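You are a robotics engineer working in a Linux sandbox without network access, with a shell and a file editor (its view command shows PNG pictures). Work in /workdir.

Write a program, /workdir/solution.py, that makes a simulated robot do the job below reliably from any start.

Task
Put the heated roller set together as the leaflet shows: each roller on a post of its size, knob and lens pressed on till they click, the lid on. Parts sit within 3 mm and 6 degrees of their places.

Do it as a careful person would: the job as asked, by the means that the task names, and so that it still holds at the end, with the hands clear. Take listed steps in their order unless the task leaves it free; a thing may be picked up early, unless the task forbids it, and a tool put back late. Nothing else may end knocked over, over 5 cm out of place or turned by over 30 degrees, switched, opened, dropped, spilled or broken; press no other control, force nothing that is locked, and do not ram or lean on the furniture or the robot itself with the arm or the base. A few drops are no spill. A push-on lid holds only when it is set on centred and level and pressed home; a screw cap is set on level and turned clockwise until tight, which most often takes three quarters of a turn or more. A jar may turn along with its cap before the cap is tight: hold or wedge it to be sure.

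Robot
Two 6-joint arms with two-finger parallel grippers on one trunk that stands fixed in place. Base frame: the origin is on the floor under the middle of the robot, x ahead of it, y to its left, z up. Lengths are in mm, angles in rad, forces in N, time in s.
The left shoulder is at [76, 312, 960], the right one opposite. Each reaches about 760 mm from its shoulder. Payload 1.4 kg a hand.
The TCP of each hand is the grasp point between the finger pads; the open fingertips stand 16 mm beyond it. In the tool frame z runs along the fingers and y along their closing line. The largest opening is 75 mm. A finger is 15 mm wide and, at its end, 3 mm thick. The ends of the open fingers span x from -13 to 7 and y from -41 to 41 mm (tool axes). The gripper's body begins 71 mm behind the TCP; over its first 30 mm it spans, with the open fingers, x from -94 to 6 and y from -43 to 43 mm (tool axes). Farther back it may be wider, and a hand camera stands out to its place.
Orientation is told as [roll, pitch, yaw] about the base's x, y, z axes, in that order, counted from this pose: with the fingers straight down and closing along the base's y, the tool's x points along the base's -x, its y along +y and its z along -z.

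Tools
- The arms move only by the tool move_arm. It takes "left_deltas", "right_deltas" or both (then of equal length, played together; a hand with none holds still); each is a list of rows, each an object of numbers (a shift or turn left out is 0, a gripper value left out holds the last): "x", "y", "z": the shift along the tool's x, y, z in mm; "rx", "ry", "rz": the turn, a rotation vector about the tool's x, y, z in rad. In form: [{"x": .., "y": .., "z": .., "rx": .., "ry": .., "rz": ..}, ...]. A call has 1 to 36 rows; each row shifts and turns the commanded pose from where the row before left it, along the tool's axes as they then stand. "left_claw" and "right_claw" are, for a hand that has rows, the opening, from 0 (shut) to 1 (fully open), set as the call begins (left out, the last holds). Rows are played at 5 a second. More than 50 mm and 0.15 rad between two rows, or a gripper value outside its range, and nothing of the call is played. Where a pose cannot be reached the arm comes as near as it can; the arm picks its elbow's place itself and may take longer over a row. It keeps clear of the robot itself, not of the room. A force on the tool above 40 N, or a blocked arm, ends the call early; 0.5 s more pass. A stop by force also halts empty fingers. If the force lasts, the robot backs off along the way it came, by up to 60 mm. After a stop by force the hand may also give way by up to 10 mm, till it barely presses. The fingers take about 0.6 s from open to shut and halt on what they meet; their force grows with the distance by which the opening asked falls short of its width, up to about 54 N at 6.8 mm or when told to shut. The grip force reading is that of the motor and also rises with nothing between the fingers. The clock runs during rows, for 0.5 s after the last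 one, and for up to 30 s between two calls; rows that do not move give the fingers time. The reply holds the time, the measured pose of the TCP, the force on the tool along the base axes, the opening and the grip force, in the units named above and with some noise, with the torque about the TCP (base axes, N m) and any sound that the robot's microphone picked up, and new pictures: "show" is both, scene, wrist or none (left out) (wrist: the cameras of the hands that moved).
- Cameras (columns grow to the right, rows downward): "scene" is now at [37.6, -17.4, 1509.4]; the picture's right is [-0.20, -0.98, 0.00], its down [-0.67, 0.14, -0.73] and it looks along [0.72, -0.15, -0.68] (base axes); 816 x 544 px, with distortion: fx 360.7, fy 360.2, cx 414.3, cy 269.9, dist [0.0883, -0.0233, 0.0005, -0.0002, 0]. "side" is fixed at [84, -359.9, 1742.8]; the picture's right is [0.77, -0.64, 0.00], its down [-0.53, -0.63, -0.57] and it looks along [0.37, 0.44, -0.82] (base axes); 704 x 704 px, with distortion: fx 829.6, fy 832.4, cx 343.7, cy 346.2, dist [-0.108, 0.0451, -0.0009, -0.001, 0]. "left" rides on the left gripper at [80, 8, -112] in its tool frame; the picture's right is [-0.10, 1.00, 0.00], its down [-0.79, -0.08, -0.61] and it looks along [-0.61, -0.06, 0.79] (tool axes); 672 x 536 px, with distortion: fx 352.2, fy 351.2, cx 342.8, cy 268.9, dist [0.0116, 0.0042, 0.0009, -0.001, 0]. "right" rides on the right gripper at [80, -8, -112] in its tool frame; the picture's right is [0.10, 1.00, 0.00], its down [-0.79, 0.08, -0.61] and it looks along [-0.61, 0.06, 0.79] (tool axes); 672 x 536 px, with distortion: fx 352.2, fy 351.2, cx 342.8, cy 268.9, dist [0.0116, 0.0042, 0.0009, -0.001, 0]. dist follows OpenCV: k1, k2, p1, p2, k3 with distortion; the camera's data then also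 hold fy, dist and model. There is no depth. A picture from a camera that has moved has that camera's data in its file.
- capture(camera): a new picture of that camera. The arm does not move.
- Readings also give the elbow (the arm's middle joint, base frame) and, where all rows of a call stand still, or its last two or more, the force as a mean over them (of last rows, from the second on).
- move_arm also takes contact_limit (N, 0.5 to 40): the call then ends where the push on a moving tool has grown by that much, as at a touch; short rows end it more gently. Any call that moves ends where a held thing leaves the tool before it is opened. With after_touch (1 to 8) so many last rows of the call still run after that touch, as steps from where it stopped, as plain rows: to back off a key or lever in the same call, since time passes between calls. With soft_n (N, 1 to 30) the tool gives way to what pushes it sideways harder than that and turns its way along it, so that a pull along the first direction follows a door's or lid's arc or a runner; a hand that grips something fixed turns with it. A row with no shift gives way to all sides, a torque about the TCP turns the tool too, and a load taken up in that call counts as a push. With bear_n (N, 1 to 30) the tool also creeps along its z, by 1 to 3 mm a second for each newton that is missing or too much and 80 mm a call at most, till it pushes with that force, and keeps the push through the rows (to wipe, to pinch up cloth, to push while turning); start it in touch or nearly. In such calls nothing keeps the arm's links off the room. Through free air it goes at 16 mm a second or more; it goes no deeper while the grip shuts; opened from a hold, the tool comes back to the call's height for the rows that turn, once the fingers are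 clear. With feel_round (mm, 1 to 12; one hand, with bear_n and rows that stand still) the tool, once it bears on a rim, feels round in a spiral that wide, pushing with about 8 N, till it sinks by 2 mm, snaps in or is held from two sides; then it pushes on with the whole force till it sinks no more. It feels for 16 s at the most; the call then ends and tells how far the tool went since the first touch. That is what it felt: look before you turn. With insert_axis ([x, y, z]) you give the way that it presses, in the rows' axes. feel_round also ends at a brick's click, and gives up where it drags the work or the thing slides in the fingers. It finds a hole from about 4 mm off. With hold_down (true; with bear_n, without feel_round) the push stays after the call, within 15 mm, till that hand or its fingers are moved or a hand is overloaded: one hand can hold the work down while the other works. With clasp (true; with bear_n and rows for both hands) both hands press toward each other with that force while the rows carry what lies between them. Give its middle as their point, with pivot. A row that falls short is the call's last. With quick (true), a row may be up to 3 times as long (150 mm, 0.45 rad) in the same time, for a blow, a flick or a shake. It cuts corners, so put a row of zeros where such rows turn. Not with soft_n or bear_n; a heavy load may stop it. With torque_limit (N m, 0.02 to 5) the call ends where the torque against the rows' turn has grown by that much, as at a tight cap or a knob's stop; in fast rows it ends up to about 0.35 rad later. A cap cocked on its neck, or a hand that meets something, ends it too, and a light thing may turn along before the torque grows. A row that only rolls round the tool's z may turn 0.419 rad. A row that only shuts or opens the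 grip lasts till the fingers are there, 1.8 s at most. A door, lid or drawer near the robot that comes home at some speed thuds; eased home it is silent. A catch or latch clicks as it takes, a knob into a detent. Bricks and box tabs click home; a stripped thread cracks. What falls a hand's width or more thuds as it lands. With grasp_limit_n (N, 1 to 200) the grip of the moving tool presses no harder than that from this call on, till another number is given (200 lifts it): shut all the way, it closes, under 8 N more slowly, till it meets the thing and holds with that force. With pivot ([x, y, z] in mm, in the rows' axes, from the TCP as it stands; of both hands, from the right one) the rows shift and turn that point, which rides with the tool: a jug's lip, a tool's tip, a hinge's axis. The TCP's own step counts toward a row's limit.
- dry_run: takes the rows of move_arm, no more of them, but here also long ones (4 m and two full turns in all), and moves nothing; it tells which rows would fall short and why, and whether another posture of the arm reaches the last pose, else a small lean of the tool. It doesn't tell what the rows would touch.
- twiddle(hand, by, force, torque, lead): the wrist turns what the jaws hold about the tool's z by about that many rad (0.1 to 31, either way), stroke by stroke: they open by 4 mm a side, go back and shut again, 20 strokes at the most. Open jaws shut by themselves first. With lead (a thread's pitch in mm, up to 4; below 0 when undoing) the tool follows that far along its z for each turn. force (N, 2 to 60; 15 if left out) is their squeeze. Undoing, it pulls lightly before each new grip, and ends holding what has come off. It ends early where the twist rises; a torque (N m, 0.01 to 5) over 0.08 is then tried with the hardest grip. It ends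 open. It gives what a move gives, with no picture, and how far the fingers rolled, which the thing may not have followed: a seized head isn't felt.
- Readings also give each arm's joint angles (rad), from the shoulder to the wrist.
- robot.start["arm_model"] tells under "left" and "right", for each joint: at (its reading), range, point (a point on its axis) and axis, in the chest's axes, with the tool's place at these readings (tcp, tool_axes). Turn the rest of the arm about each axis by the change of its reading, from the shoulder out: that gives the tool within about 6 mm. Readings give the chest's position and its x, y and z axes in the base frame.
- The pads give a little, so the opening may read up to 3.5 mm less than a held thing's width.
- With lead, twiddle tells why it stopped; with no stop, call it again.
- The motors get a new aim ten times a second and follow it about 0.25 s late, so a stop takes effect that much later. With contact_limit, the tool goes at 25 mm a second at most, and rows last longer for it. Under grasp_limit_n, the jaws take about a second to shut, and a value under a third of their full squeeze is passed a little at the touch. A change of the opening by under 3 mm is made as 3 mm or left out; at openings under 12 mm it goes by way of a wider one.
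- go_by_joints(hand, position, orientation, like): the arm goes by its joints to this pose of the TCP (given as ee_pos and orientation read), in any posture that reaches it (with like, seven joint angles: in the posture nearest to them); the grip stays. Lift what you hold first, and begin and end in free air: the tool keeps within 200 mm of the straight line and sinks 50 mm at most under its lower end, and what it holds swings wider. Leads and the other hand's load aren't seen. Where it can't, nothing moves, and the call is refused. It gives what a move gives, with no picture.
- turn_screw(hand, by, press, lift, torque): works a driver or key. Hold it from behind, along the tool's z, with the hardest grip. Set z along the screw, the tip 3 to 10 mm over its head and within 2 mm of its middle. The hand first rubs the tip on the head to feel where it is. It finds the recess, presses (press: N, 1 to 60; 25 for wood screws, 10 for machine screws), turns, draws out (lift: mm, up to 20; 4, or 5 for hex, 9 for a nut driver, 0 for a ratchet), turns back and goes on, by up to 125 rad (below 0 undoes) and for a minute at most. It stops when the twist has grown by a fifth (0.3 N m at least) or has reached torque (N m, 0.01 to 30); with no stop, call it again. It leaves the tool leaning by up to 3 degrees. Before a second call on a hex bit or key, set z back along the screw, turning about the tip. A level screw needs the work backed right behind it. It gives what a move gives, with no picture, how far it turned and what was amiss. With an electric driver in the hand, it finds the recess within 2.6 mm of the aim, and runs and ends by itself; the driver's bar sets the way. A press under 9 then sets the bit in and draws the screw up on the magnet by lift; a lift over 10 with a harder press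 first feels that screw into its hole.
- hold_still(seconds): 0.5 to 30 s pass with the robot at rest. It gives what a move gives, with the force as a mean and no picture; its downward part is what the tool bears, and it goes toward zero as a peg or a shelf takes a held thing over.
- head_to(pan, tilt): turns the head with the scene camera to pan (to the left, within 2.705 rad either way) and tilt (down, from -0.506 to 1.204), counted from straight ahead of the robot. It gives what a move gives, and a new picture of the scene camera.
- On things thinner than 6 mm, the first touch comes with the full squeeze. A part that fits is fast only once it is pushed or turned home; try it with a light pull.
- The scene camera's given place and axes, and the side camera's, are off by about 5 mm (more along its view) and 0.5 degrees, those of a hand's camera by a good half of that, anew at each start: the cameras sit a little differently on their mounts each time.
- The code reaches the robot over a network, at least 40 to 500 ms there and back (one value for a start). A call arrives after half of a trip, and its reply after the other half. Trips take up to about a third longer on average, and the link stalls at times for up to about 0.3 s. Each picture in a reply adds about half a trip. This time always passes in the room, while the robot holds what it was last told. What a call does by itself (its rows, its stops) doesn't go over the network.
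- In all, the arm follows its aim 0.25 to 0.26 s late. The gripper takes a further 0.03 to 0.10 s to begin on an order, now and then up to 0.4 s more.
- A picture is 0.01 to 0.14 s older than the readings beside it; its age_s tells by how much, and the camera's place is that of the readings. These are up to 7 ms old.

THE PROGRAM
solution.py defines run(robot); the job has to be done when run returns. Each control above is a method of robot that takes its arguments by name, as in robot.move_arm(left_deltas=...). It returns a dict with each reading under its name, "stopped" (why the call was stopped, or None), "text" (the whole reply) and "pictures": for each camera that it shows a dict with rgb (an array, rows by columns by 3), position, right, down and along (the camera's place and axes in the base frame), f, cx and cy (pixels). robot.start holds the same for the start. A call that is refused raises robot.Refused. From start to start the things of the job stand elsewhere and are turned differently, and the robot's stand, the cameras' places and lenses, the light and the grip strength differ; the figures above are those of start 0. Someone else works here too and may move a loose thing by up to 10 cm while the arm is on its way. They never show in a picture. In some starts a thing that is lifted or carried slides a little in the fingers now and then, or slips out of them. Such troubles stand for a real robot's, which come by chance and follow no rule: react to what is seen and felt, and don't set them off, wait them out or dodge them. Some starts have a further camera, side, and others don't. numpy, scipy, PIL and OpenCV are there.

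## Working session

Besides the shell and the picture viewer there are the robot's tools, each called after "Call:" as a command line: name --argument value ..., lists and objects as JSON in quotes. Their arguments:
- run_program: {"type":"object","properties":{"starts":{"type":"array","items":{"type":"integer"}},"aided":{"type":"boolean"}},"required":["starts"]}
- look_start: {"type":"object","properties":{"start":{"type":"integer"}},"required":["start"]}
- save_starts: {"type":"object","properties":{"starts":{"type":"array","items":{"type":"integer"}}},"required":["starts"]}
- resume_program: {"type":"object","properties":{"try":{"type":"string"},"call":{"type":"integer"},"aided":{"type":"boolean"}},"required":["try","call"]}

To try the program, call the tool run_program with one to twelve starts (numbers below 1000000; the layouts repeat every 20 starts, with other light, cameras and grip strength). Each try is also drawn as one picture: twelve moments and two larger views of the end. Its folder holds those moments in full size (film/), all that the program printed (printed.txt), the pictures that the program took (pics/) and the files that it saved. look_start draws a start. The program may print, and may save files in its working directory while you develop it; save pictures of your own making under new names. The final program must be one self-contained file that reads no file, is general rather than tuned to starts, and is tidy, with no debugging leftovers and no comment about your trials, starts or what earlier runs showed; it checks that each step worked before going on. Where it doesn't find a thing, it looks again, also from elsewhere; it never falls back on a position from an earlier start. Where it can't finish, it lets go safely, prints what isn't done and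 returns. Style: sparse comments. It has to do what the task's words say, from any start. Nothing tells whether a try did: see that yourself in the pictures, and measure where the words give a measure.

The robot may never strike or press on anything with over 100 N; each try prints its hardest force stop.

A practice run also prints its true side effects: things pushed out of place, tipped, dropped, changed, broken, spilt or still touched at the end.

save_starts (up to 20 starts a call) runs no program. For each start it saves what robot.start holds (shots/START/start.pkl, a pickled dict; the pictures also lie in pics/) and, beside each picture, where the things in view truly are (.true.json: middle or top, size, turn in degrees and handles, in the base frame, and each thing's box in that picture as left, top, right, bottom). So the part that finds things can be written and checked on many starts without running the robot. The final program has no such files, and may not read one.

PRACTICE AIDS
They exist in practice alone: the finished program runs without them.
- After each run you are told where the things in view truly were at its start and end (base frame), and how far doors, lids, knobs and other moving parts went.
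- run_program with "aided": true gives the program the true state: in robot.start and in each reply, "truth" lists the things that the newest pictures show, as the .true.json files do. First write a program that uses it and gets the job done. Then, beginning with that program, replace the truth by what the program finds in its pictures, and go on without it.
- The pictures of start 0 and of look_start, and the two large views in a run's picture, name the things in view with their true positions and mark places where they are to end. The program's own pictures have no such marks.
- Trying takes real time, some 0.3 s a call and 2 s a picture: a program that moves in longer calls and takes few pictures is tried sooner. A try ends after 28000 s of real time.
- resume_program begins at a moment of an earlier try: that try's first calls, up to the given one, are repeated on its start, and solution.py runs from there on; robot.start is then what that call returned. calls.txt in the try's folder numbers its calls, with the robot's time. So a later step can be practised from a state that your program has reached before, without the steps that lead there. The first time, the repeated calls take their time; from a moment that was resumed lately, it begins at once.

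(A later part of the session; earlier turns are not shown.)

```bash
cd /workdir; cat src/f_bench.py src/g_moves.py
```

```text
class Hand(Arm):
    """An arm with the frames of its tool, camera and fingers as they truly lie. The wrist's frame holds
    what the six joints' offsets and the mount make of the reading, the tool's the rest of the error."""
    REST = spread(2.5, .5)

    def __init__(self, robot, side, world):
        self.world = world
        self.offsets, self.effect = Frame(world, doubt=vec(.8, 1, 1.2, 2, 2, 3) * DEG), 0
        self.wrist = Frame(world, doubt=spread(4, 1))
        self.tool = Frame(world, self.wrist, doubt=self.REST)
        self.fingers = [Frame(world, self.tool, solids=finger_shape(way)) for way in (-1, 1)]
        super().__init__(robot, side)
        mount = inv(self.reading) @ camera_pose(robot.start['pictures'][side])
        self.camera = Frame(world, self.tool, mount, spread(2.5, .3))
        self.pieces = [*self.fingers, Frame(world, self.tool, solids=palm_shape())]
        shapes = [piece.solids for piece in self.pieces]
        self.skins = [np.vstack([solid.skin(step) for solid, step in zip(solids, steps)]) for solids, steps in zip(
            [*shapes[:2], shapes[2] + camera_shape(*mount[:3, 3])], [(5, 10, 16), (5, 10, 16), (16, 25, 10, 14)])]
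        self.looked, self.load = self.reading, None
        self.outward = np.sign(self.pivots[1][1])
        self.home = pose(self.pivots[1] * (1, 1, 0) + (210, 50 * self.outward, 1010), tool_axes(10 * DEG, 0))

    def read(self, reply):
        super().read(reply)
        self.wrist.base = self.reading
        for finger, way in zip(self.fingers, (-1, 1)):
            finger.T = pose((0, way * self.opening / 2, 0))

    def play(self, *arguments, **options):
        reply = super().play(*arguments, **options)
        if self.load and not self.grips(self.load):
            part, self.load = self.load, None
            self.world.attach(part, None)
            part.known = False
            raise Trouble(f'the {part.name} has slipped out')
        return reply

    def grips(self, part):
        return part.width - 5.5 < self.opening < part.width + 3

    def points(self, opening):
        return np.vstack([skin + (0, way * opening / 2, 0) for skin, way in zip(self.skins, (-1, 1, 0))])

    def aim(self, T):
        """The reading at which the tool truly lies at T."""
        return T @ inv(self.tool.pose) @ self.reading

    def drift(self):
        """Carries the tool's error over to a new posture. On the way its load may have slid down."""
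        far, angle = apart(self.reading, self.looked)
        way, world = far + 200 * angle, self.world
        effect = np.kron(np.eye(2), self.reading[:3, :3].T) @ self.forward(self.q)[1]
        world.follow(self.wrist, self.offsets, effect - self.effect)
        kept = np.exp(-(way / 300) ** 2)
        world.follow(self.tool, self.tool, (kept - 1) * np.eye(6))
        world.loosen(self.tool, self.REST * np.sqrt(1 - kept ** 2) + spread(.3, .07) * min(way + .1, 16) ** .5)
        if self.load:
            world.loosen(self.load, spread(UP * min(far / 40, 3), 0))
        self.looked, self.effect = self.reading, effect


class Part(Frame):
    """grip: the height on the part, and how far along the pads it lies. stops: the heights over its seat at
    which it is lined up, to within play; the last lies 5 mm over the edge that it has to pass."""

    def __init__(self, world, name, solids, seat, width, grip, stops, play, clicks=False):
        super().__init__(world, solids=solids, name=name)
        self.seat, self.width, self.grip, self.stops, self.play = seat, width, grip, stops, play
        self.clicks = clicks
        self.known = self.offered = self.done = False
        corners = np.vstack([solid.corners for solid in solids])
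        self.height, self.half = corners[:, 2].max(), abs(corners[:, :2]).max(0)
        self.round = abs(self.half[0] - self.half[1]) < 1
        self.wide = min(width + 22, 75)
        self.skin = np.vstack([solid.skin(max(6, solid.radius / 8)) for solid in solids])


def grid(span, step):
    line = np.arange(-(span // step), span // step + 1) * step
    return np.stack(np.meshgrid(line, line, [0.]), -1).reshape(-1, 3)


class Bench:
    """What stands where, as the cameras tell it."""

    def __init__(self, robot):
        self.robot = robot
        world = self.world = World()
        self.hands = self.left, self.right = [Hand(robot, side, world) for side in ('left', 'right')]
        self.table = Frame(world)
        self.heater = Frame(world, solids=heater_shape(), name='heater')
        self.heater.known = False
        self.parts = [Part(world, size + ' roller', roller_shape(size), vec(x, SIZES[size][6], DECK),
                           2 * SIZES[size][1], (54, 2), [POST + 5], 2) for size in SIZES for x in POST_ROWS]
        self.parts += [Part(world, 'pin cup', cup_shape(), CUP_RING, 38, (38, 6), [14], 1.4),
                       Part(world, 'lens', lens_shape(), SOCKET, 13.5, (13, 12), [11], .9, True),
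                       Part(world, 'knob', knob_shape(), SHAFT, 25.5, (12, 10), [15], 1, True),
                       Part(world, 'lid', lid_shape(), LID_SEAT, 69, (84, 10), [72, RIM + 7], 1.3)]
        self.failures = []
        self.random = np.random.default_rng(0)

    def seat(self, part):
        return self.heater.pose @ pose(part.seat)

    def unseen(self, view):
        return [piece for hand in self.hands if hand.camera is not view.camera for piece in hand.pieces]

    def take_in(self, view):
        """Fits all to a picture. If it fits poorly, the camera or the heater may lie farther off than thought."""
        world, skip = self.world, self.unseen(view)
        start = world.save()
        world.fit(view, skip)
        found = lambda: np.prod(world.tally(world.things()))
        for change, group, least, poor, good in ((self.turn_camera, self.obstacles(), 14, .7, .45),
                                                 (self.move_heater, self.assembly(), 70, .3, .6)):
            count, share = world.tally(group)
            if count >= least and share < poor:
                first, before, seen = world.save(), found(), world.seen
                world.restore(start)
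                change(view)
                changed = world.save()
                world.fit(view, skip)
                if found() > before + 7 + .06 * count and world.tally(group)[1] > good:
                    print('     took', change.__name__, round(before), round(found()))  #dev
                    start = changed
                else:
                    world.restore(first)
                    world.seen = seen
        gone, seen = world.missing(), world.seen
        if gone:
            world.restore(start)
            world.fit(view, skip + gone)
            world.seen = {**seen, **world.seen}

    def scatter(self, view, things, T, doubt):
        """The move, in the axes T, that lays the things' colours best on the picture."""
        edges = Edges(view, things, [thing for thing in self.world.things() if thing not in things], 9).telling()
        best = np.eye(4)
        for scale, depth in ((2.5, 5), (.6, 3), (.2, 2)) * (len(edges.points) > 5):
            steps = self.random.uniform(-scale, scale, (1200, 6)) * doubt
            moves = np.tile(np.eye(4), (len(steps), 1, 1))
            moves[1:, :3, 3], moves[1:, :3, :3] = steps[1:, :3], Rotation.from_rotvec(steps[1:, 3:]).as_matrix()
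            best = best @ moves[view.likeness(edges, T @ best @ moves @ inv(T), depth).argmax()]
        return best

    def turn_camera(self, view):
        tool, world, cov = view.camera.parent, self.world, self.world.cov
        move = self.scatter(view, self.obstacles(), tool.pose, world.doubt(tool, self.heater) + spread(1.5, .5))
        world.tell(tool, self.heater, inv(self.heater.pose) @ tool.pose @ inv(move), spread(.1, .01))
        world.cov = cov

    def move_heater(self, view):
        self.heater.T = self.heater.T @ self.scatter(view, self.assembly(), self.heater.pose, spread((40, 40, 0), UP * 4))
        self.world.loosen(self.heater, spread((5, 5, 0), UP * 3))

    def obstacles(self, but=None):
        return [thing for thing in self.world.things() if thing.parent in (self.table, self.heater) and thing is not but]

    def assembly(self):
        return [thing for thing in self.obstacles() if self.heater in (thing, thing.parent)]

    def find_heater(self, view):
        """Two of its ring marks give a guess at its place and height; the fit tells which guess holds."""
        world, eye = self.world, view.camera.at
        rings = [(size[0], vec(x, size[6], DECK), size[5] - 3) for size in SIZES.values() for x in POST_ROWS]
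        rays = {colour: [ray / -ray[2] for ray in view.blobs(colour) if ray[2] < -.1] for colour, _, _ in rings}
        guesses = []
        for (one, a, _), (other, b, _) in itertools.combinations(rings, 2):
            for ra, rb in itertools.product(rays[one], rays[other]):
                drop = norm(b - a) / (norm(rb - ra) + 1e-9)
                if one != other and 90 < drop < 600:
                    T = upright((0, 0, 0), np.arctan2(*(rb - ra)[1::-1]) - np.arctan2(*(b - a)[1::-1]))
                    guesses.append(shifted(T, eye + drop * ra - place(T, a)))
        if not guesses:
            return False
        guesses, score = np.array(guesses), 0
        around = np.array([turn(UP * k * np.pi / 4)[0] for k in range(8)])
        for colour, middle, radius in rings:
            for kind, r, weight in ((colour, radius, 1), ('white', radius + 10, .25)):
                points = np.einsum('mij,nj->mni', guesses[:, :3, :3], middle + r * around) + guesses[:, None, :3, 3]
                share = view.sample(cv2.GaussianBlur(view.share(kind), (0, 0), 2), view.project(points))
                score = score + weight * np.sqrt(share.mean(1))
        saved, best = world.save(), (.55, None)
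        for T in guesses[np.argsort(-score)[:6]]:
            world.put(self.table, None, T, spread(40, UP * 10))
            world.put(self.heater, self.table, np.eye(4), 0)
            world.fit(view, self.unseen(view))
            count, share = world.seen.get(self.heater, (0, 0))
            if count > 40 and share > best[0]:
                best = share, world.save()
            world.restore(saved)
            if best[0] > .8:
                break
        world.restore(best[1] or saved)
        return self.heater.known

    def guesses(self, part, view):
        """Places on the table or the heater where a part may stand, with how well its colour fits there."""
        eye, others = view.camera.at, self.obstacles(part)
        depth = max(2.5, part.half[0] / 10)
        rays = view.blobs(part.solids[0].colour) if part.round else view.blobs('violet', 200)
        for ray, (ground, level) in itertools.product(rays, ((self.table, 0), (self.heater, DECK))):
            foot = eye + ray * (ground.at[2] + level + part.height / 2 - eye[2]) / ray[2] - UP * part.height / 2
            if ray[2] > -.1 or not self.within_reach(foot):
                continue
            shifts = grid(part.height * .7 + 6, depth * 1.2)
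            if level:
                shifts = shifts[self.gap(foot + shifts - UP * 6, [self.heater]) < 0]
            shifts = shifts[self.gap(foot + shifts + UP * (8 + part.half[0] * bool(level)), others) > part.half[0] - 4]
            moves = np.tile(np.eye(4), (len(shifts), 1, 1))
            moves[:, :3, 3] = shifts
            for yaw in ([0] if part.round else np.arange(-90, 90, 7.5) * DEG) if len(moves) else ():
                part.parent, part.T = None, upright(foot, yaw)
                edges = Edges(view, [part], spacing=5 if part.round else 10).telling()
                if len(edges.points) > 5:
                    score = view.likeness(edges, moves, depth) / max(len(edges.points), .7 * edges.whole)
                    yield score.max(), ground, inv(ground.pose) @ shifted(part.T, shifts[score.argmax()])

    def find(self, part, view):
        """Looks for a part in its seat, and wherever else it may stand."""
        world, best = self.world, (.6, None, self.world.seen)
        saved, others = world.save(), [thing for thing in world.things() if thing is not part]
        tries = [(self.heater, pose(part.seat), spread(1, 1.5))] if part.offered else []
        for score, ground, T in sorted(self.guesses(part, view), key=lambda guess: -guess[0])[:4]:
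            if score > .2:
                tries.append((ground, T, spread((5, 5, .5), 0 if part.round else UP * 6)))
        for ground, T, doubt in tries:
            world.restore(saved)
            world.put(part, ground, T, doubt)
            world.fit(view, others)
            count, share = world.tally([part])
            share *= min(1, count / (.4 * Edges(view, [part]).whole + 1))
            if count >= 10 and share > best[0]:
                best = share, world.save(), {**best[2], **world.seen}
            if best[0] > .8:
                break
        world.restore(best[1] or saved)
        world.seen = best[2]
        return best[1] is not None

    def within_reach(self, point):
        return min(norm(point - hand.pivots[1]) for hand in self.hands) < 790

    def gap(self, points, things):
        """About how far each point is from the nearest of the things."""
        gaps = np.full(len(points), 60.)
        for thing in things:
            local = place(inv(thing.pose), points)
            for solid in thing.solids:
                near = np.linalg.norm(local - solid.middle, axis=1) < solid.radius + 60
                gaps[near] = np.minimum(gaps[near], solid.gap(local[near]))
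        return gaps


class Mover(Bench):
    """Looking, and moving a hand without touching anything. Poses here are the true ones."""

    def look(self, hand):
        reply = hand.play([], 1, show='wrist')
        for each in self.hands:
            each.read(reply)
            each.drift()
        view = View(reply['pictures'][hand.side], hand.camera)
        if self.heater.known:
            self.take_in(view)
            self.notice(view)
            dev_look(self, hand, view, reply)  #dev
        return view

    def notice(self, view):
        """Finds anew what has been moved on the table, if the rest of the picture fits."""
        gone = [part for part in self.world.missing() if part in self.parts and part.parent is self.table]
        count, share = self.world.tally([thing for thing in self.obstacles() if thing not in gone])
        for part in gone if count > 40 and share > .6 else ():
            before = part.at  #dev
            self.find(part, view)
            print('     notice', part.name, part.at - before)  #dev

    def sees(self, thing, least=.35):
        count, share = self.world.tally([thing])
        return count * share >= 8 and share >= least

    def gaps(self, hand, T, opening, but=None):
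        """The room between the hand at T and the table, and each thing on it."""
        points = place(T, hand.points(opening))
        return vec(points[:, 2].min() - self.table.at[2] + 3, *[self.gap(points, [thing]).min() for thing in self.obstacles(but)])

    def hidden(self, hand, T, part, foot):
        """How far other parts reach into the sight of a part at foot, for the hand at T."""
        line = np.linspace(place(T, hand.camera.T[:3, 3]), foot + UP * 10, 25)
        others = [thing for thing in self.obstacles(part) if thing is not self.heater]
        return max(part.half[0] - self.gap(line, others).min(), 0) * part.round

    def safe_height(self, hand, goal):
        """How high the tool has to pass on its way to the goal."""
        points = hand.points(hand.opening)
        if hand.load:
            points = np.vstack([points, place(hand.load.T, hand.load.skin)])
        first, height = hand.tool.pose, -np.inf
        boxes = [place(thing.pose, solid.corners) for thing in self.obstacles() for solid in thing.solids]
        boxes = [(box.min(0) - 15, box.max(0) + 15) for box in boxes]
        for share in np.linspace(0, 1, int(apart(first, goal)[0] / 25) + 3):
            T = between(first, goal, share)
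            cloud = place(T, points)
            for low, high in boxes:
                over = ((cloud[:, :2] > low[:2]) & (cloud[:, :2] < high[:2])).all(1)
                if over.any():
                    height = max(height, T[2, 3] + high[2] + 3 - cloud[over, 2].min())
        return height

    def travel(self, hand, goal, **options):
        """Up, across and down."""
        height = self.safe_height(hand, goal)
        ways = [shifted(T, UP * (height - T[2, 3])) for T in (hand.tool.pose, goal) if T[2, 3] < height - 1]
        hand.move(*[hand.aim(T) for T in (*ways, goal)], **options)

    def rise(self, hand, height):
        hand.move(shifted(hand.reading, UP * height), step=10)

    def other(self, hand):
        return self.hands[hand is self.left]

    def park(self, hand):
        if apart(hand.tool.pose, hand.home)[0] > 60:
            self.travel(hand, hand.home)

    def vantage(self, hand, point, distance, slope, aside, clear=4 * DEG):
        """The tool's pose from which its camera sees the point so far clear of the fingers; None if out of reach."""
        azimuth = hand.bearing(point) + aside
        R = tool_axes(max(58 * DEG + clear - slope, 0), azimuth)
        for far in distance + np.arange(0, 130, 20):
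            eye = point - far * vec(np.cos(slope) * np.cos(azimuth), np.cos(slope) * np.sin(azimuth), -np.sin(slope))
            T = pose(eye - R @ hand.camera.T[:3, 3], R)
            if hand.bend(hand.aim(T)) and self.gaps(hand, T, 75).min() > 25 and T[2, 3] > self.table.at[2] + 125:
                return T

    def lookouts(self, part=None, foot=None):
        """Hands and poses to look from: first those with the best sight of a part's place, then all over the bench."""
        if part and self.within_reach(foot):
            views = [(hand, self.vantage(hand, foot + UP * 25, 270, slope * DEG, aside * DEG))
                     for slope, aside in ((45, 0), (45, 25), (45, -25), (35, 0), (35, 40), (35, -40))
                     for hand in sorted(self.hands, key=lambda hand: norm(hand.pivots[1] - foot))]
            yield from sorted((view for view in views if view[1] is not None), key=lambda view: self.hidden(*view, part, foot))[:4]
        for x, y, lean, azimuth in ((370, 130, 24, -12), (270, 130, 0, -12), (350, 400, 24, 20), (450, 130, 35, -25)):
            for hand in self.hands:
                yield hand, pose((x, y * hand.outward, 1010), tool_axes(lean * DEG, azimuth * DEG * hand.outward))

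    def visit(self, hand, T):
        self.park(self.other(hand))
        self.travel(hand, T, **hand.claw(75))
        return self.look(hand)

    def close_in(self, hand, frame, goal, within, twist=None):
        """Brings a frame that rides with the hand to its goal, going by the readings."""
        for _ in range(5):
            miss, angle = goal() - frame.at, twist and twist()
            miss[2] *= abs(miss[2]) > 1.5 * within + .5
            if max(norm(miss), 90 * abs(angle or 0)) < within:
                break
            if norm(miss) > 6:
                hand.move(upright(frame.at + miss, angle or 0) @ pose(-frame.at) @ hand.reading, step=8)
            else:
                hand.nudge(frame.at, miss, angle)

    def align(self, hand, eye, frame, goal, within, twist=None):
        """Looks and corrects till a frame that rides with the hand stands over its goal."""
        for left in range(5, -1, -1):
            miss = goal() - frame.at
            print('    align', -miss, twist and round(twist() / DEG, 1))  #dev
            if max(norm(miss[:2]), 90 * abs(twist()) if twist else 0) < within * (1 if left > 2 else 1.7):
                return
            if left:
                self.close_in(hand, frame, goal, within * .8, twist)
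                self.look(eye)
        raise Trouble(f'the {hand.side} hand could not be lined up')


LEANS = np.arange(16, 61, 4) * DEG


class Planner(Mover):
    """Chooses the hand for a part and how it leans. A part keeps its lean in the hand from start to end."""

    def hold(self, part, T, lean, azimuth):
        """The tool's pose with the pads round the part, which stands at T."""
        R = tool_axes(lean, azimuth if part.round else azimuth + half_turn(heading(T) - azimuth))
        return pose(place(T, UP * part.grip[0]) - R[:, 2] * part.grip[1], R)

    def holds(self, hand, part, T, opening):
        """For each lean: what the best hold on the part at T costs, and its azimuth."""
        straight = hand.bearing(T[:3, 3])
        asides = vec(0, 10, -10, 20, -20, 30, -30, 45, -45, 60, -60) * DEG if part.round else [half_turn(heading(T) - straight)]
        table = np.full((len(LEANS), 2), np.inf)
        for row, lean in zip(table, LEANS):
            for aside in asides:
                goal = self.hold(part, T, lean, straight + aside)
                if abs(aside) >= row[0]:
                    break
                bend = min(hand.bend(hand.aim(shifted(goal, UP * z))) for z in (0, 50))
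                if not bend:
                    if aside == 0:
                        break
                    continue
                gaps = self.gaps(hand, goal, opening, part)
                cost = abs(aside) + 3 * max(.95 - bend, 0) + .04 * (np.maximum(8 - gaps, 0) ** 2).sum()
                cost += .1 * self.hidden(hand, shifted(goal, UP * part.stops[0]), part, T[:3, 3])
                if gaps.min() > 0 and cost < row[0]:
                    row[:] = cost, straight + aside
        table[:, 0] += 2 * (LEANS - 24 * DEG) ** 2
        for failed, lean in self.failures:
            table[:, 0] += .6 * (failed is hand) * (abs(LEANS - lean) < 6 * DEG)
        return table

    def leg(self, here, there):
        """The cost, the lean and the two azimuths of the best way from one place to another."""
        k = (here[:, 0] + there[:, 0]).argmin()
        return here[k, 0] + there[k, 0], LEANS[k], here[k, 1], there[k, 1]

    def spots(self, part, *hands):
        """Free places on the table, between those where things have stood; the handiest first."""
        hull = ConvexHull(self.footprints)
        points = grid(400, 15) + (*self.footprints.mean(0), self.table.at[2])
        points = points[(points[:, :2] @ hull.equations[:, :2].T + hull.equations[:, 2]).max(1) < -12]
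        foot = part.skin[part.skin[:, 2] < 3] + UP * 10
        for point in sorted(points, key=lambda point: sum(norm(point - hand.pivots[1]) ** 2 for hand in hands)):
            T = upright(point, np.mean([hand.bearing(point) for hand in (hands[0], *hands)]))
            if self.gap(place(T, foot), self.obstacles(part)).min() > (35 if part.round else 15):
                yield T

    def plan(self, part):
        """The hand, its lean, its azimuths, and the spot if the part has to be passed on by way of the table."""
        seat = self.seat(part)
        here = {hand: self.holds(hand, part, part.pose, part.wide) for hand in self.hands}
        there = {hand: self.holds(hand, part, seat, min(part.width + 7, 75)) for hand in self.hands}
        best = min(((*self.leg(here[hand], there[hand]), hand, None) for hand in self.hands), key=lambda way: way[0])
        taker = min(self.hands, key=lambda hand: there[hand][:, 0].min())
        giver, extra = min(self.hands, key=lambda hand: here[hand][:, 0].min()), 2.5
        if best[0] > there[taker][:, 0].min() + here[giver][:, 0].min() + extra:
            for spot in itertools.islice(self.spots(part, taker, giver), 0, 18, 3):
                first = self.leg(here[giver], self.holds(giver, part, spot, part.wide))
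                cost = first[0] + self.leg(self.holds(taker, part, spot, part.wide), there[taker])[0] + extra
                if cost < best[0]:
                    best = cost, *first[1:], giver, spot
        if best[0] == np.inf:
            raise Trouble(f'no hand can take the {part.name} to its place')
        print('plan', part.name, best[4].side, round(best[0], 1), vec(*best[1:4]) / DEG, best[5] is not None and (best[5][:3, 3], round(heading(best[5]) / DEG)))  #dev
        return best[1:]
```

```bash
cd /workdir; cat src/h_job.py src/z_dev.py; cat dev/mk.sh dev/seq.py dev/m.py dev/q.py dev/ed.py
```

```text
class Job(Planner):
    def survey(self):
        """Finds the heater and the parts, and lets each hand see how it truly lies."""
        for count, (hand, T) in enumerate(self.lookouts(), 1):
            view = self.visit(hand, T)
            if self.heater.known or self.find_heater(view):
                for part in self.parts:
                    part.known or self.find(part, view)
                if count >= 2 and all(part.known for part in self.parts):
                    break
        if not self.heater.known:
            raise Trouble('the heater was not found')
        self.footprints = np.vstack([place(thing.pose, thing.solids[0].corners) for thing in self.obstacles()])[:, :2]
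        print('found', [(part.name[:3], part.at.round().tolist()) for part in self.parts if part.known], self.heater.at)  #dev

    def search(self, part):
        """Looks for a part from one place after another."""
        foot = vec(*part.at[:2], self.table.at[2] + DECK * (part.parent is self.heater))
        for hand, T in self.lookouts(part, foot):
            if self.find(part, self.visit(hand, T)):
                return
        raise Trouble(f'the {part.name} was not found')

    def confirm(self, part, view, planned):
        """Makes sure that a part still stands where the plan has it."""
        if not self.sees(part):
            part.known = False
            self.find(part, view)
        if not part.known or apart(part.pose, planned)[0] > 15:
            raise Trouble(f'the {part.name} is not where it was')

    def pick(self, hand, part, lean, azimuth):
        planned = part.pose
        goal = lambda z=0: shifted(self.hold(part, part.pose, lean, azimuth), UP * z)
        twist = None if part.round else lambda: half_turn(heading(part.pose) - np.arctan2(-hand.tool.pose[0, 1], hand.tool.pose[1, 1]))
        over = part.height - part.grip[0] + 24 - part.grip[1]
        self.park(self.other(hand))
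        self.travel(hand, goal(over + 22), **hand.claw(part.wide))
        self.confirm(part, self.look(hand), planned)
        if self.gaps(hand, goal(), part.wide, part).min() < -2:
            raise Trouble(f'something is in the way of the {part.name}')
        hand.move(hand.aim(goal(over)), step=10)
        self.confirm(part, self.look(hand), planned)
        self.align(hand, hand, hand.tool, lambda: goal(over)[:3, 3], min((part.wide - part.width) / 2.5 + .1, 6), twist)
        hand.move(hand.aim(goal()), step=8)
        self.close_in(hand, hand.tool, lambda: goal()[:3, 3], min(.8 + part.height / 40, 2), twist)
        print('    grasp miss', hand.tool.at - goal()[:3, 3])  #dev
        hand.grip(0)
        print('    opening', hand.opening)  #dev
        if not hand.grips(part):
            hand.grip(part.wide)
            raise Trouble(f'the {part.name} is not in the grip')
        self.world.loosen(part, spread((1.2, 1.2, .3), 1))
        self.look(hand)
        self.world.attach(part, hand.tool)
        self.world.loosen(part, spread(.3, .5))
        hand.load = part

    def carry_pose(self, hand, T, azimuth):
        """The tool's pose at which its load stands upright at T."""
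        part = hand.load
        R = swing(part.pose[:3, 2], UP) @ hand.tool.pose[:3, :3]
        R = turn(UP * (azimuth - np.arctan2(-R[0, 1], R[1, 1]))) @ R
        if not part.round:
            R = turn(UP * half_turn(heading(T) - heading(R @ part.T[:3, :3]))) @ R
        return pose(T[:3, 3] - R @ part.T[:3, 3], R)

    def touch_down(self, hand, T, azimuth):
        """Tells whether the load has come to rest at T."""
        hand.move(hand.aim(self.carry_pose(hand, shifted(T, -4 * UP), azimuth)), step=6, learn=False)
        hand.bear(5)
        off = hand.load.at - T[:3, 3]
        print('    down', off, hand.load.pose[:2, 2] * 57, hand.force)  #dev
        return norm(off[:2]) < 5.5 and off[2] < 3.3

    def threaded(self, hand, T, azimuth):
        """Lets a roller down a little way first, so that it bears only lightly if it has missed its post."""
        hand.move(hand.aim(self.carry_pose(hand, shifted(T, UP * (POST - 15)), azimuth)), step=6, learn=False)
        off = hand.load.at - T[:3, 3]
        print('    threaded', off)  #dev
        return norm(off[:2]) < 6 and off[2] < POST - 6

    def line_up(self, hand, eye, T, azimuth):
        """Brings the load to T, just over an edge, and dips it past that edge."""
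        part = hand.load
        hand.move(hand.aim(self.carry_pose(hand, T(), azimuth)), step=8)
        self.close_in(hand, part, lambda: T()[:3, 3], 2.5, self.twist(part))
        self.look(eye)
        count, share = self.world.tally(self.assembly())
        if count >= 14 and share < .25:
            raise Trouble('the heater is not where it was')
        self.align(hand, eye, part, lambda: T()[:3, 3], part.play, self.twist(part))
        hand.nudge(part.at, T()[:3, 3] - UP * 8 - part.at)
        aside = (T()[:3, 3] - part.at) * (1, 1, 0)
        print('    dipped', part.at - T()[:3, 3])  #dev
        if norm(aside) > 1.3 * part.play:
            hand.nudge(part.at, aside)

    def insert(self, hand, eye, azimuth):
        """Lowers the load into its seat; anew and a little nearer or farther if it comes to rest on an edge."""
        part, stops = hand.load, hand.load.stops
        for ahead in (0, 0, 1.5, -1.5, 3, -3):
            at = lambda z: shifted(self.seat(part), turn(UP * azimuth) @ (ahead, 0, z))
            for z in stops:
                self.line_up(hand, eye, lambda: at(z), azimuth)
            stops = stops[-1:]
            if stops[0] < POST or self.threaded(hand, at(0), azimuth):
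                down = self.touch_down(hand, self.seat(part), azimuth)
                if down if part.round else self.centre(hand, eye):
                    return
            hand.bear(0)
            self.rise(hand, max(at(stops[0])[2, 3] - part.at[2], 0))
            self.world.loosen(part, spread(.7, 1.5))
        raise Trouble(f'the {part.name} does not go in')

    def twist(self, part):
        return None if part.round else lambda: half_turn(heading(self.heater.pose) - heading(part.pose))

    def centre(self, hand, eye):
        """The rim leaves the lid some room, so it is lifted a little, lined up and set down again."""
        lid = hand.load
        corners = lid.solids[0].corners[lid.solids[0].corners[:, 2] < .1]
        for within in (1.3, 1.3, 1.7, 2):
            self.look(eye)
            print('    corners', place(inv(self.seat(lid)) @ lid.pose, corners)[:, 2].max())  #dev
            if place(inv(self.seat(lid)) @ lid.pose, corners)[:, 2].max() > RIM - 1.5:
                break
            if self.seated(lid, within):
                return True
            hand.bear(0)
            self.align(hand, eye, lid, lambda: place(self.seat(lid), UP * 3), 1, self.twist(lid))
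            hand.nudge(lid.at, place(self.seat(lid), -3 * UP) - lid.at)
        return False

    def watch(self, eye, point):
        """The lid blinds the hand that holds it, so the other one looks on."""
        for aside in (10, 0, -10):
            T = self.vantage(eye, point + UP * 45, 400, 32 * DEG, aside * DEG * -eye.outward, 12 * DEG)
            if T is not None:
                return self.travel(eye, T, **eye.claw(75))
        raise Trouble('the heater cannot be watched')

    def open_up(self, hand, part):
        """Takes the push off, and opens the fingers as far as there is room."""
        hand.bear(0)
        hand.load = None
        openings = np.linspace(part.wide, min(part.width + 7, 75), 4)
        hand.grip(next((o for o in openings if self.gaps(hand, hand.tool.pose, o, part).min() > 2), openings[-1]))

    def press(self, part):
        """Presses a part home with the shut fingertips, harder and harder till it clicks."""
        ways = [(cost + 3 * lean, lean, azimuth, hand) for hand in self.hands
                for lean, (cost, azimuth) in zip(LEANS, self.holds(hand, part, shifted(part.pose, UP * 10), 0))]
        cost, lean, azimuth, hand = min(ways, key=lambda way: way[0])
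        if cost == np.inf:
            raise Trouble(f'no hand can press the {part.name}')
        self.way = hand, lean
        print('plan press', hand.side, lean / DEG, azimuth / DEG)  #dev
        R = tool_axes(lean, azimuth)
        goal = lambda z: pose(part.at + UP * (part.height + z) - R @ (5, 0, 16), R)
        self.park(self.other(hand))
        self.travel(hand, goal(25), **hand.claw(0))
        self.look(hand)
        hand.move(hand.aim(goal(8)), step=8)
        self.close_in(hand, hand.tool, lambda: goal(8)[:3, 3], 2.5)
        self.look(hand)
        self.align(hand, hand, hand.tool, lambda: goal(8)[:3, 3], 1.2)
        hand.nudge(hand.tool.at, goal(0)[:3, 3] - hand.tool.at)
        hand.move(hand.aim(goal(-4)), step=6, learn=False)
        for force in (5, 17, 23, 28, 34):
            if not hand.snapped:
                hand.bear(force)
                print('    press', force, hand.force, hand.snapped, hand.tool.at - goal(0)[:3, 3])  #dev
        hand.bear(0)
        self.rise(hand, 35)
        self.world.loosen(part, spread(1, 2))
        self.check(hand, part)
        if not hand.snapped:
            raise Trouble(f'the {part.name} has not clicked')

    def seated(self, part, within=2.4):
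        """The seats of the round parts leave them no room to lie aside, so only the lid has to be centred."""
        T = inv(self.seat(part)) @ part.pose
        off = T[:3, 3]
        print('    seated?', off, T[:2, 2] * 57, round(half_turn(heading(T)) / DEG, 1), self.world.seen.get(part))  #dev
        centred = norm(off[:2]) < 4 if part.round else norm(off[:2]) < within and abs(half_turn(heading(T))) < 3 * DEG
        return centred and abs(off[2]) < 2.7 and T[2, 2] > np.cos(5 * DEG)

    def pass_on(self, hand, part, spot, azimuth):
        """Puts the load down on the table."""
        world = self.world
        self.park(self.other(hand))
        on_table = lambda: upright((*spot[:2, 3], self.table.at[2]), heading(spot))
        self.travel(hand, self.carry_pose(hand, shifted(on_table(), UP * 18), azimuth))
        self.look(hand)
        self.touch_down(hand, on_table(), azimuth)
        self.open_up(hand, part)
        world.attach(part, self.table)
        world.loosen(part, spread(1, 3))
        world.tell(part, self.table, upright(part.T[:3, 3] * (1, 1, 0), heading(part.T)), spread((99, 99, .3), (.1, .1, 99)))
        self.rise(hand, 40)
        self.look(hand)

    def fit_in(self, hand, part, azimuth):
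        world, eye = self.world, hand
        seat = self.seat(part)
        self.travel(hand, self.carry_pose(hand, shifted(seat, UP * (part.stops[0] + 16)), azimuth))
        if not part.round:
            eye = self.other(hand)
            self.watch(eye, seat[:3, 3])
        self.look(eye)
        self.insert(hand, eye, azimuth)
        self.open_up(hand, part)
        world.attach(part, self.heater)
        world.loosen(part, spread(1.5, 2))
        world.loosen(self.heater, spread((.7, .7, 0), UP * .3))
        part.offered = True
        self.rise(hand, 40)
        self.check(eye, part)

    def check(self, eye, part):
        """A part that isn't seen in its seat has to be looked for."""
        view = self.look(eye)
        if not (self.sees(part, .5) and self.seated(part)):
            part.known = False
            self.find(part, view)

    def in_place(self, part):
        return part.known and part.parent is self.heater and self.seated(part)

    def advance(self, part):
        """One step towards having the part in its place."""
        if not part.known:
            return self.search(part)
        if self.in_place(part):
            return self.press(part)
        lean, here, there, hand, spot = self.plan(part)
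        self.way = hand, lean
        self.pick(hand, part, lean, here)
        if spot is None:
            self.fit_in(hand, part, there)
        else:
            self.pass_on(hand, part, spot, there)

    def put_aside(self, hand):
        part = hand.load
        for spot in self.spots(part, hand):
            T = self.carry_pose(hand, spot, heading(spot))
            if hand.bend(hand.aim(T)) and self.gaps(hand, T, part.wide).min() > 3:
                return self.pass_on(hand, part, spot, heading(spot))
        raise Trouble(f'there is no room for the {part.name}')

    def free_hands(self):
        """Puts down what a hand still holds, and lifts the hands clear."""
        for hand in self.hands:
            if hand.load:
                self.put_aside(hand)
            elif self.table.at[2] and self.gaps(hand, hand.tool.pose, hand.opening).min() < 15:
                self.rise(hand, 45)

    def recover(self, part):
        self.failures.append(self.way)
        self.free_hands()
        if part.known:
            self.visit(*next(self.lookouts(part, self.seat(part)[:3, 3])))

    def finish(self, part):
        self.failures, self.way = [], (None, 0)
        self.left.snapped = self.right.snapped = False
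        for _ in range(16):
            try:
                self.advance(part)
            except Trouble as trouble:
                if len(self.failures) > 5:
                    raise
                print(f'Trying again: {trouble}.')
                self.recover(part)
            if self.in_place(part) and (not part.clicks or self.left.snapped or self.right.snapped):
                doubt = spread((.6 * part.play, .6 * part.play, .4), (.5, .5, 99))
                self.world.tell(part, self.heater, upright(part.seat, heading(part.T)), doubt)
                part.done = True
                return
        raise Trouble(f'the {part.name} could not be put in its place')

    def assemble(self):
        self.survey()
        for part in self.parts:
            self.finish(part)


def run(robot):
    job = Job(robot)
    try:
        job.assemble()
    except (Trouble, robot.Refused) as trouble:
        print(f'Stopped: {trouble}.')
    try:
        job.free_hands()
        for hand in job.hands:
            job.park(hand)
    except (Trouble, robot.Refused) as trouble:
        print(f'The hands could not be cleared: {trouble}.')
    left = [part.name for part in job.parts if not part.done]
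    print('Not done: ' + ', '.join(left) + '.' if left else 'The roller set is put together.')




import pickle as _pk, time as _tm, traceback as _tb, builtins as _bi
_out = open('log.txt', 'w')
def print(*a):
    _bi.print(*a, file=_out, flush=True)
    if not str(a[0]).startswith(('  ', 'plan', 'found')): _bi.print(*a)
class _Log:
    def __init__(s, robot):
        s._r = robot; s.start = robot.start; s.Refused = robot.Refused; s.calls = []; s.truth = {}
        s._f = open('calls.pkl', 'wb'); s._put(('start', {}, robot.start))
    def _put(s, x):
        r = dict(x[2]); pics = {}
        for k, p in r.get('pictures', {}).items():
            pics[k] = dict(p, rgb=cv2.imencode('.png', p['rgb'])[1])
        r['pictures'] = pics; _pk.dump((x[0], x[1], r), s._f); s._f.flush()
    def __getattr__(s, n):
        def f(**k):
            r = getattr(s._r, n)(**k); s.calls.append(n); s._put((n, k, r)); s.last = r
            if r.get('stopped'): print('   #%d STOPPED' % len(s.calls), r['stopped'][:150])
            if r.get('heard'): print('   #%d heard' % len(s.calls), r['heard'])
            return r
        return f
_run = run
def run(robot):
    np.set_printoptions(precision=1, suppress=True, linewidth=200)
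    t = _tm.time(); r = _Log(robot)
    try: _run(r)
    except Exception: print(_tb.format_exc())
    print('calls', len(r.calls), 'clock', r.last['clock'], 'real', round(_tm.time() - t), 'cpu', round(_tm.process_time()))


def dev_look(B,H,v,reply):
    n=len(B.robot.calls);rgb=reply['pictures'][H.side if H else 'scene']['rgb']
    im=np.ascontiguousarray(rgb[:,:,::-1]);im=cv2.resize(im,None,fx=1.5,fy=1.5,interpolation=cv2.INTER_CUBIC)
    sk=B.unseen(v);e=Edges(v,[t for t in B.world.things() if t not in sk],sk)
    if len(e.points):
        o,s=v.seek(e,np.full(len(e.points),2.5))
        for u,oo,ss in zip(e.pixels,o,s):cv2.circle(im,tuple(((u+.5)*1.5-.5).round().astype(int).tolist()),1,(0,255,0) if ss>.1 and abs(oo)<1.2 else (0,0,255),-1)
    cv2.imwrite('o%03d.jpg'%n,im)
    F=B.world.frames
    with open('states.pkl','ab') as f:_pk.dump((n,H.side if H else 'scene',[(fr.name,fr.known,fr.pose,F.index(fr.parent) if fr.parent else -1,fr.T,fr.base) for fr in F],B.world.cov.astype('f4'),[h.load and F.index(h.load) for h in B.hands]),f)
    tr='';T=reply.get('truth') or []
    he=[t for t in T if 'heater' in t['name']]
    if he:B.robot.truth['h']=he[0]
    he=B.robot.truth.get('h')
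    for h in B.hands:
        c=[t for t in T if h.load and h.load.name.split()[-1]==t['name'].split()[-1]]
        if c and he:
            p=place(inv(B.heater.pose)@h.load.pose,UP*h.load.height/2);p=place(upright(vec(*he['centre'][:2],748),half_turn((he['yaw']+90)*DEG)),p)
            t=min(c,key=lambda t:norm(p-t['centre']));tr=f" | err {p-t['centre']} tilt {t['tilt']}/{np.arccos(min(1,h.load.pose[2,2]))/DEG:.1f}"
    print('    look #%d'%n,H.side[0] if H else 's',numbers(inv(H.reading)@H.tool.pose)*np.r_[1,1,1,57,57,57],H.tool.T[:3,3],' '.join(f'{t.name[:3]}:{c}/{s:.1f}' for t,(c,s) in B.world.seen.items() if t.name)+tr)
#!/bin/sh
cd /workdir; cat src/[a-y]_*.py $1 src/z_dev.py > solution.py; python3 -m py_compile solution.py
"""Runs the current filter through all looks of a logged run."""
exec(open('/workdir/dev/off.py').read())
def dev_look(*a):pass
def through(name,stop=9999,each=None,quiet=False):
    L=load(f'/workdir/runs/{name}/calls.pkl',False);B=Job(Fake(L[0][2]));W=B.world;pend=None;H=None;st=[];errs=[];rel=None
    for i,(n,k,r) in enumerate(L[1:stop+1],1):
        for h in B.hands:
            h.read(r);c=k.get(h.side+'_claw')
            if c==0 and h.opening>8:pend=h,min([p for p in B.parts if p.known],key=lambda p:norm(place(p.pose,UP*p.grip[0])-h.tool.at));W.loosen(pend[1],spread((1.2,1.2,.3),1))
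            if c and h.load:
                p,h.load=h.load,None
                if norm(p.at[:2]-B.seat(p)[:2,3])<20:W.attach(p,B.heater);W.loosen(p,spread(1.5,2));W.loosen(B.heater,spread((.7,.7,0),UP*.3));rel=p;p.offered=True
                else:W.attach(p,B.table);W.loosen(p,spread(1,3));W.tell(p,B.table,upright(p.T[:3,3]*(1,1,0),heading(p.T)),spread((99,99,.3),(.1,.1,99)))
        for t in r.get('truth',[]):
            if 'heater' in t['name']:H=t
        if not r['pictures']:continue
        side=list(r['pictures'])[0];h=getattr(B,side);p=dict(r['pictures'][side]);rgb=p['rgb']=cv2.imdecode(p['rgb'],1)
        far=apart(h.reading,h.looked)[0] if h.looked is getattr(h,'lk',None) else 999
        for e in B.hands:e.drift()
        h.lk=h.looked;v=View(p,h.camera)
        if not B.heater.known:
            B.find_heater(v)
            for p in B.parts:B.find(p,v)
            continue
        T0=inv(B.heater.pose)@h.tool.pose;d=W.doubt(h.tool,B.heater);B.take_in(v);inn=numbers(inv(T0)@inv(B.heater.pose)@h.tool.pose);u=np.r_[1,1,1,57,57,57]
        if i<12:
            for p in B.parts:p.known or B.find(p,v)
        if rel and B.sees(rel,.6) and norm(rel.T[:3,3]-rel.seat)<4:W.put(rel,B.heater,pose(rel.seat,rel.T[:3,:3] if not rel.round else np.eye(3)),spread(.6,.6))
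        rel=None;tr=''
        for e in B.hands:
            c=[t for t in r.get('truth',[]) if e.load and e.load.name.split()[-1]==t['name'].split()[-1]]
            if c and H:
                q=place(upright(vec(*H['centre'][:2],748),half_turn((H['yaw']+90)*DEG))@inv(B.heater.pose)@e.load.pose,UP*e.load.height/2);er=q-min(c,key=lambda t:norm(q-t['centre']))['centre'];tr=f'| err {er}';errs.append(er)
        sh=W.tally(B.obstacles())[1]
        if far>60:st.append(np.r_[inn*u,inn/d,sh])
        if not quiet and (far>60 and (abs(inn/d).max()>2.5) or sh<.6 or tr and norm(er)>3.5):print(i,side[0],'inn',inn*u,'sd',d*u,' '.join(f'{t.name[:3]}:{c}/{s:.1f}' for t,(c,s) in W.seen.items() if t.name),tr)
        if each:each(B,i,h,v,rgb,r)
        if pend:h,p=pend;W.attach(p,h.tool);W.loosen(p,spread(.3,.5));h.load=p;pend=None
    st=np.array(st);print(name,'rms',np.sqrt((st[:,:12]**2).mean(0)),'share',st[:,12].mean().round(2),'err',np.sqrt((np.array(errs)**2).mean(0)),'heater',B.heater.at-(*H['centre'][:2],748))
    return B
if __name__=='__main__':
    for a in sys.argv[1:]:through(*[int(x) if x.isdigit() else x for x in a.split(':')])
import sys,cv2
sys.path.insert(0,'/workdir/dev')
from mont import mont
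d=sys.argv[1];ns=sys.argv[2:]
ims=[cv2.imread(f'/workdir/runs/{d}/o{int(n):03d}.jpg') for n in ns]
ims=[i[:600,110:900] if i.shape[1]==1008 else i[::-1,::-1] for i in ims]
mont(ims,'/workdir/v/a.jpg',2,True,ns)
import sys,numpy as np
sys.path.insert(0,'/workdir/dev')
from calls import load
np.set_printoptions(precision=1,suppress=True,linewidth=200)
L=load(f'/workdir/runs/{sys.argv[1]}/calls.pkl',False);s=sys.argv[2];name=sys.argv[5] if len(sys.argv)>5 else 'xx'
for i in range(int(sys.argv[3]),int(sys.argv[4])+1):
    n,k,r=L[i];q=np.array(r[s+'_joint angles'])[[0,1,3,4,5,6]];q0=np.array(L[i-1][2][s+'_joint angles'])[[0,1,3,4,5,6]]
    t=[(x['centre'],x['tilt'],x['foot_top_z']) for x in r.get('truth',[]) if any(w in x['name'] for w in name.split(','))]
    print(i,r['clock'],len(k.get(s+'_deltas',[])),'P' if r['pictures'] else ' ',np.array(r[s+'_ee_pos']),((q-q0)*1000).round().astype(int),r[s+'_opening'],np.array(r.get(s+'_mean force',[0])),r.get('heard',''),'STOP' if r['stopped'] else '',t)
def sub(f,a,b,cnt=1):
    f='/workdir/src/'+f;s=open(f).read();assert s.count(a)>=1,(f,a);open(f,'w').write(s.replace(a,b,cnt))
def cut(f,a,b,new):
    f='/workdir/src/'+f;s=open(f).read();i=s.index(a);j=s.index(b,i) if b else len(s);open(f,'w').write(s[:i]+new+s[j:])
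```

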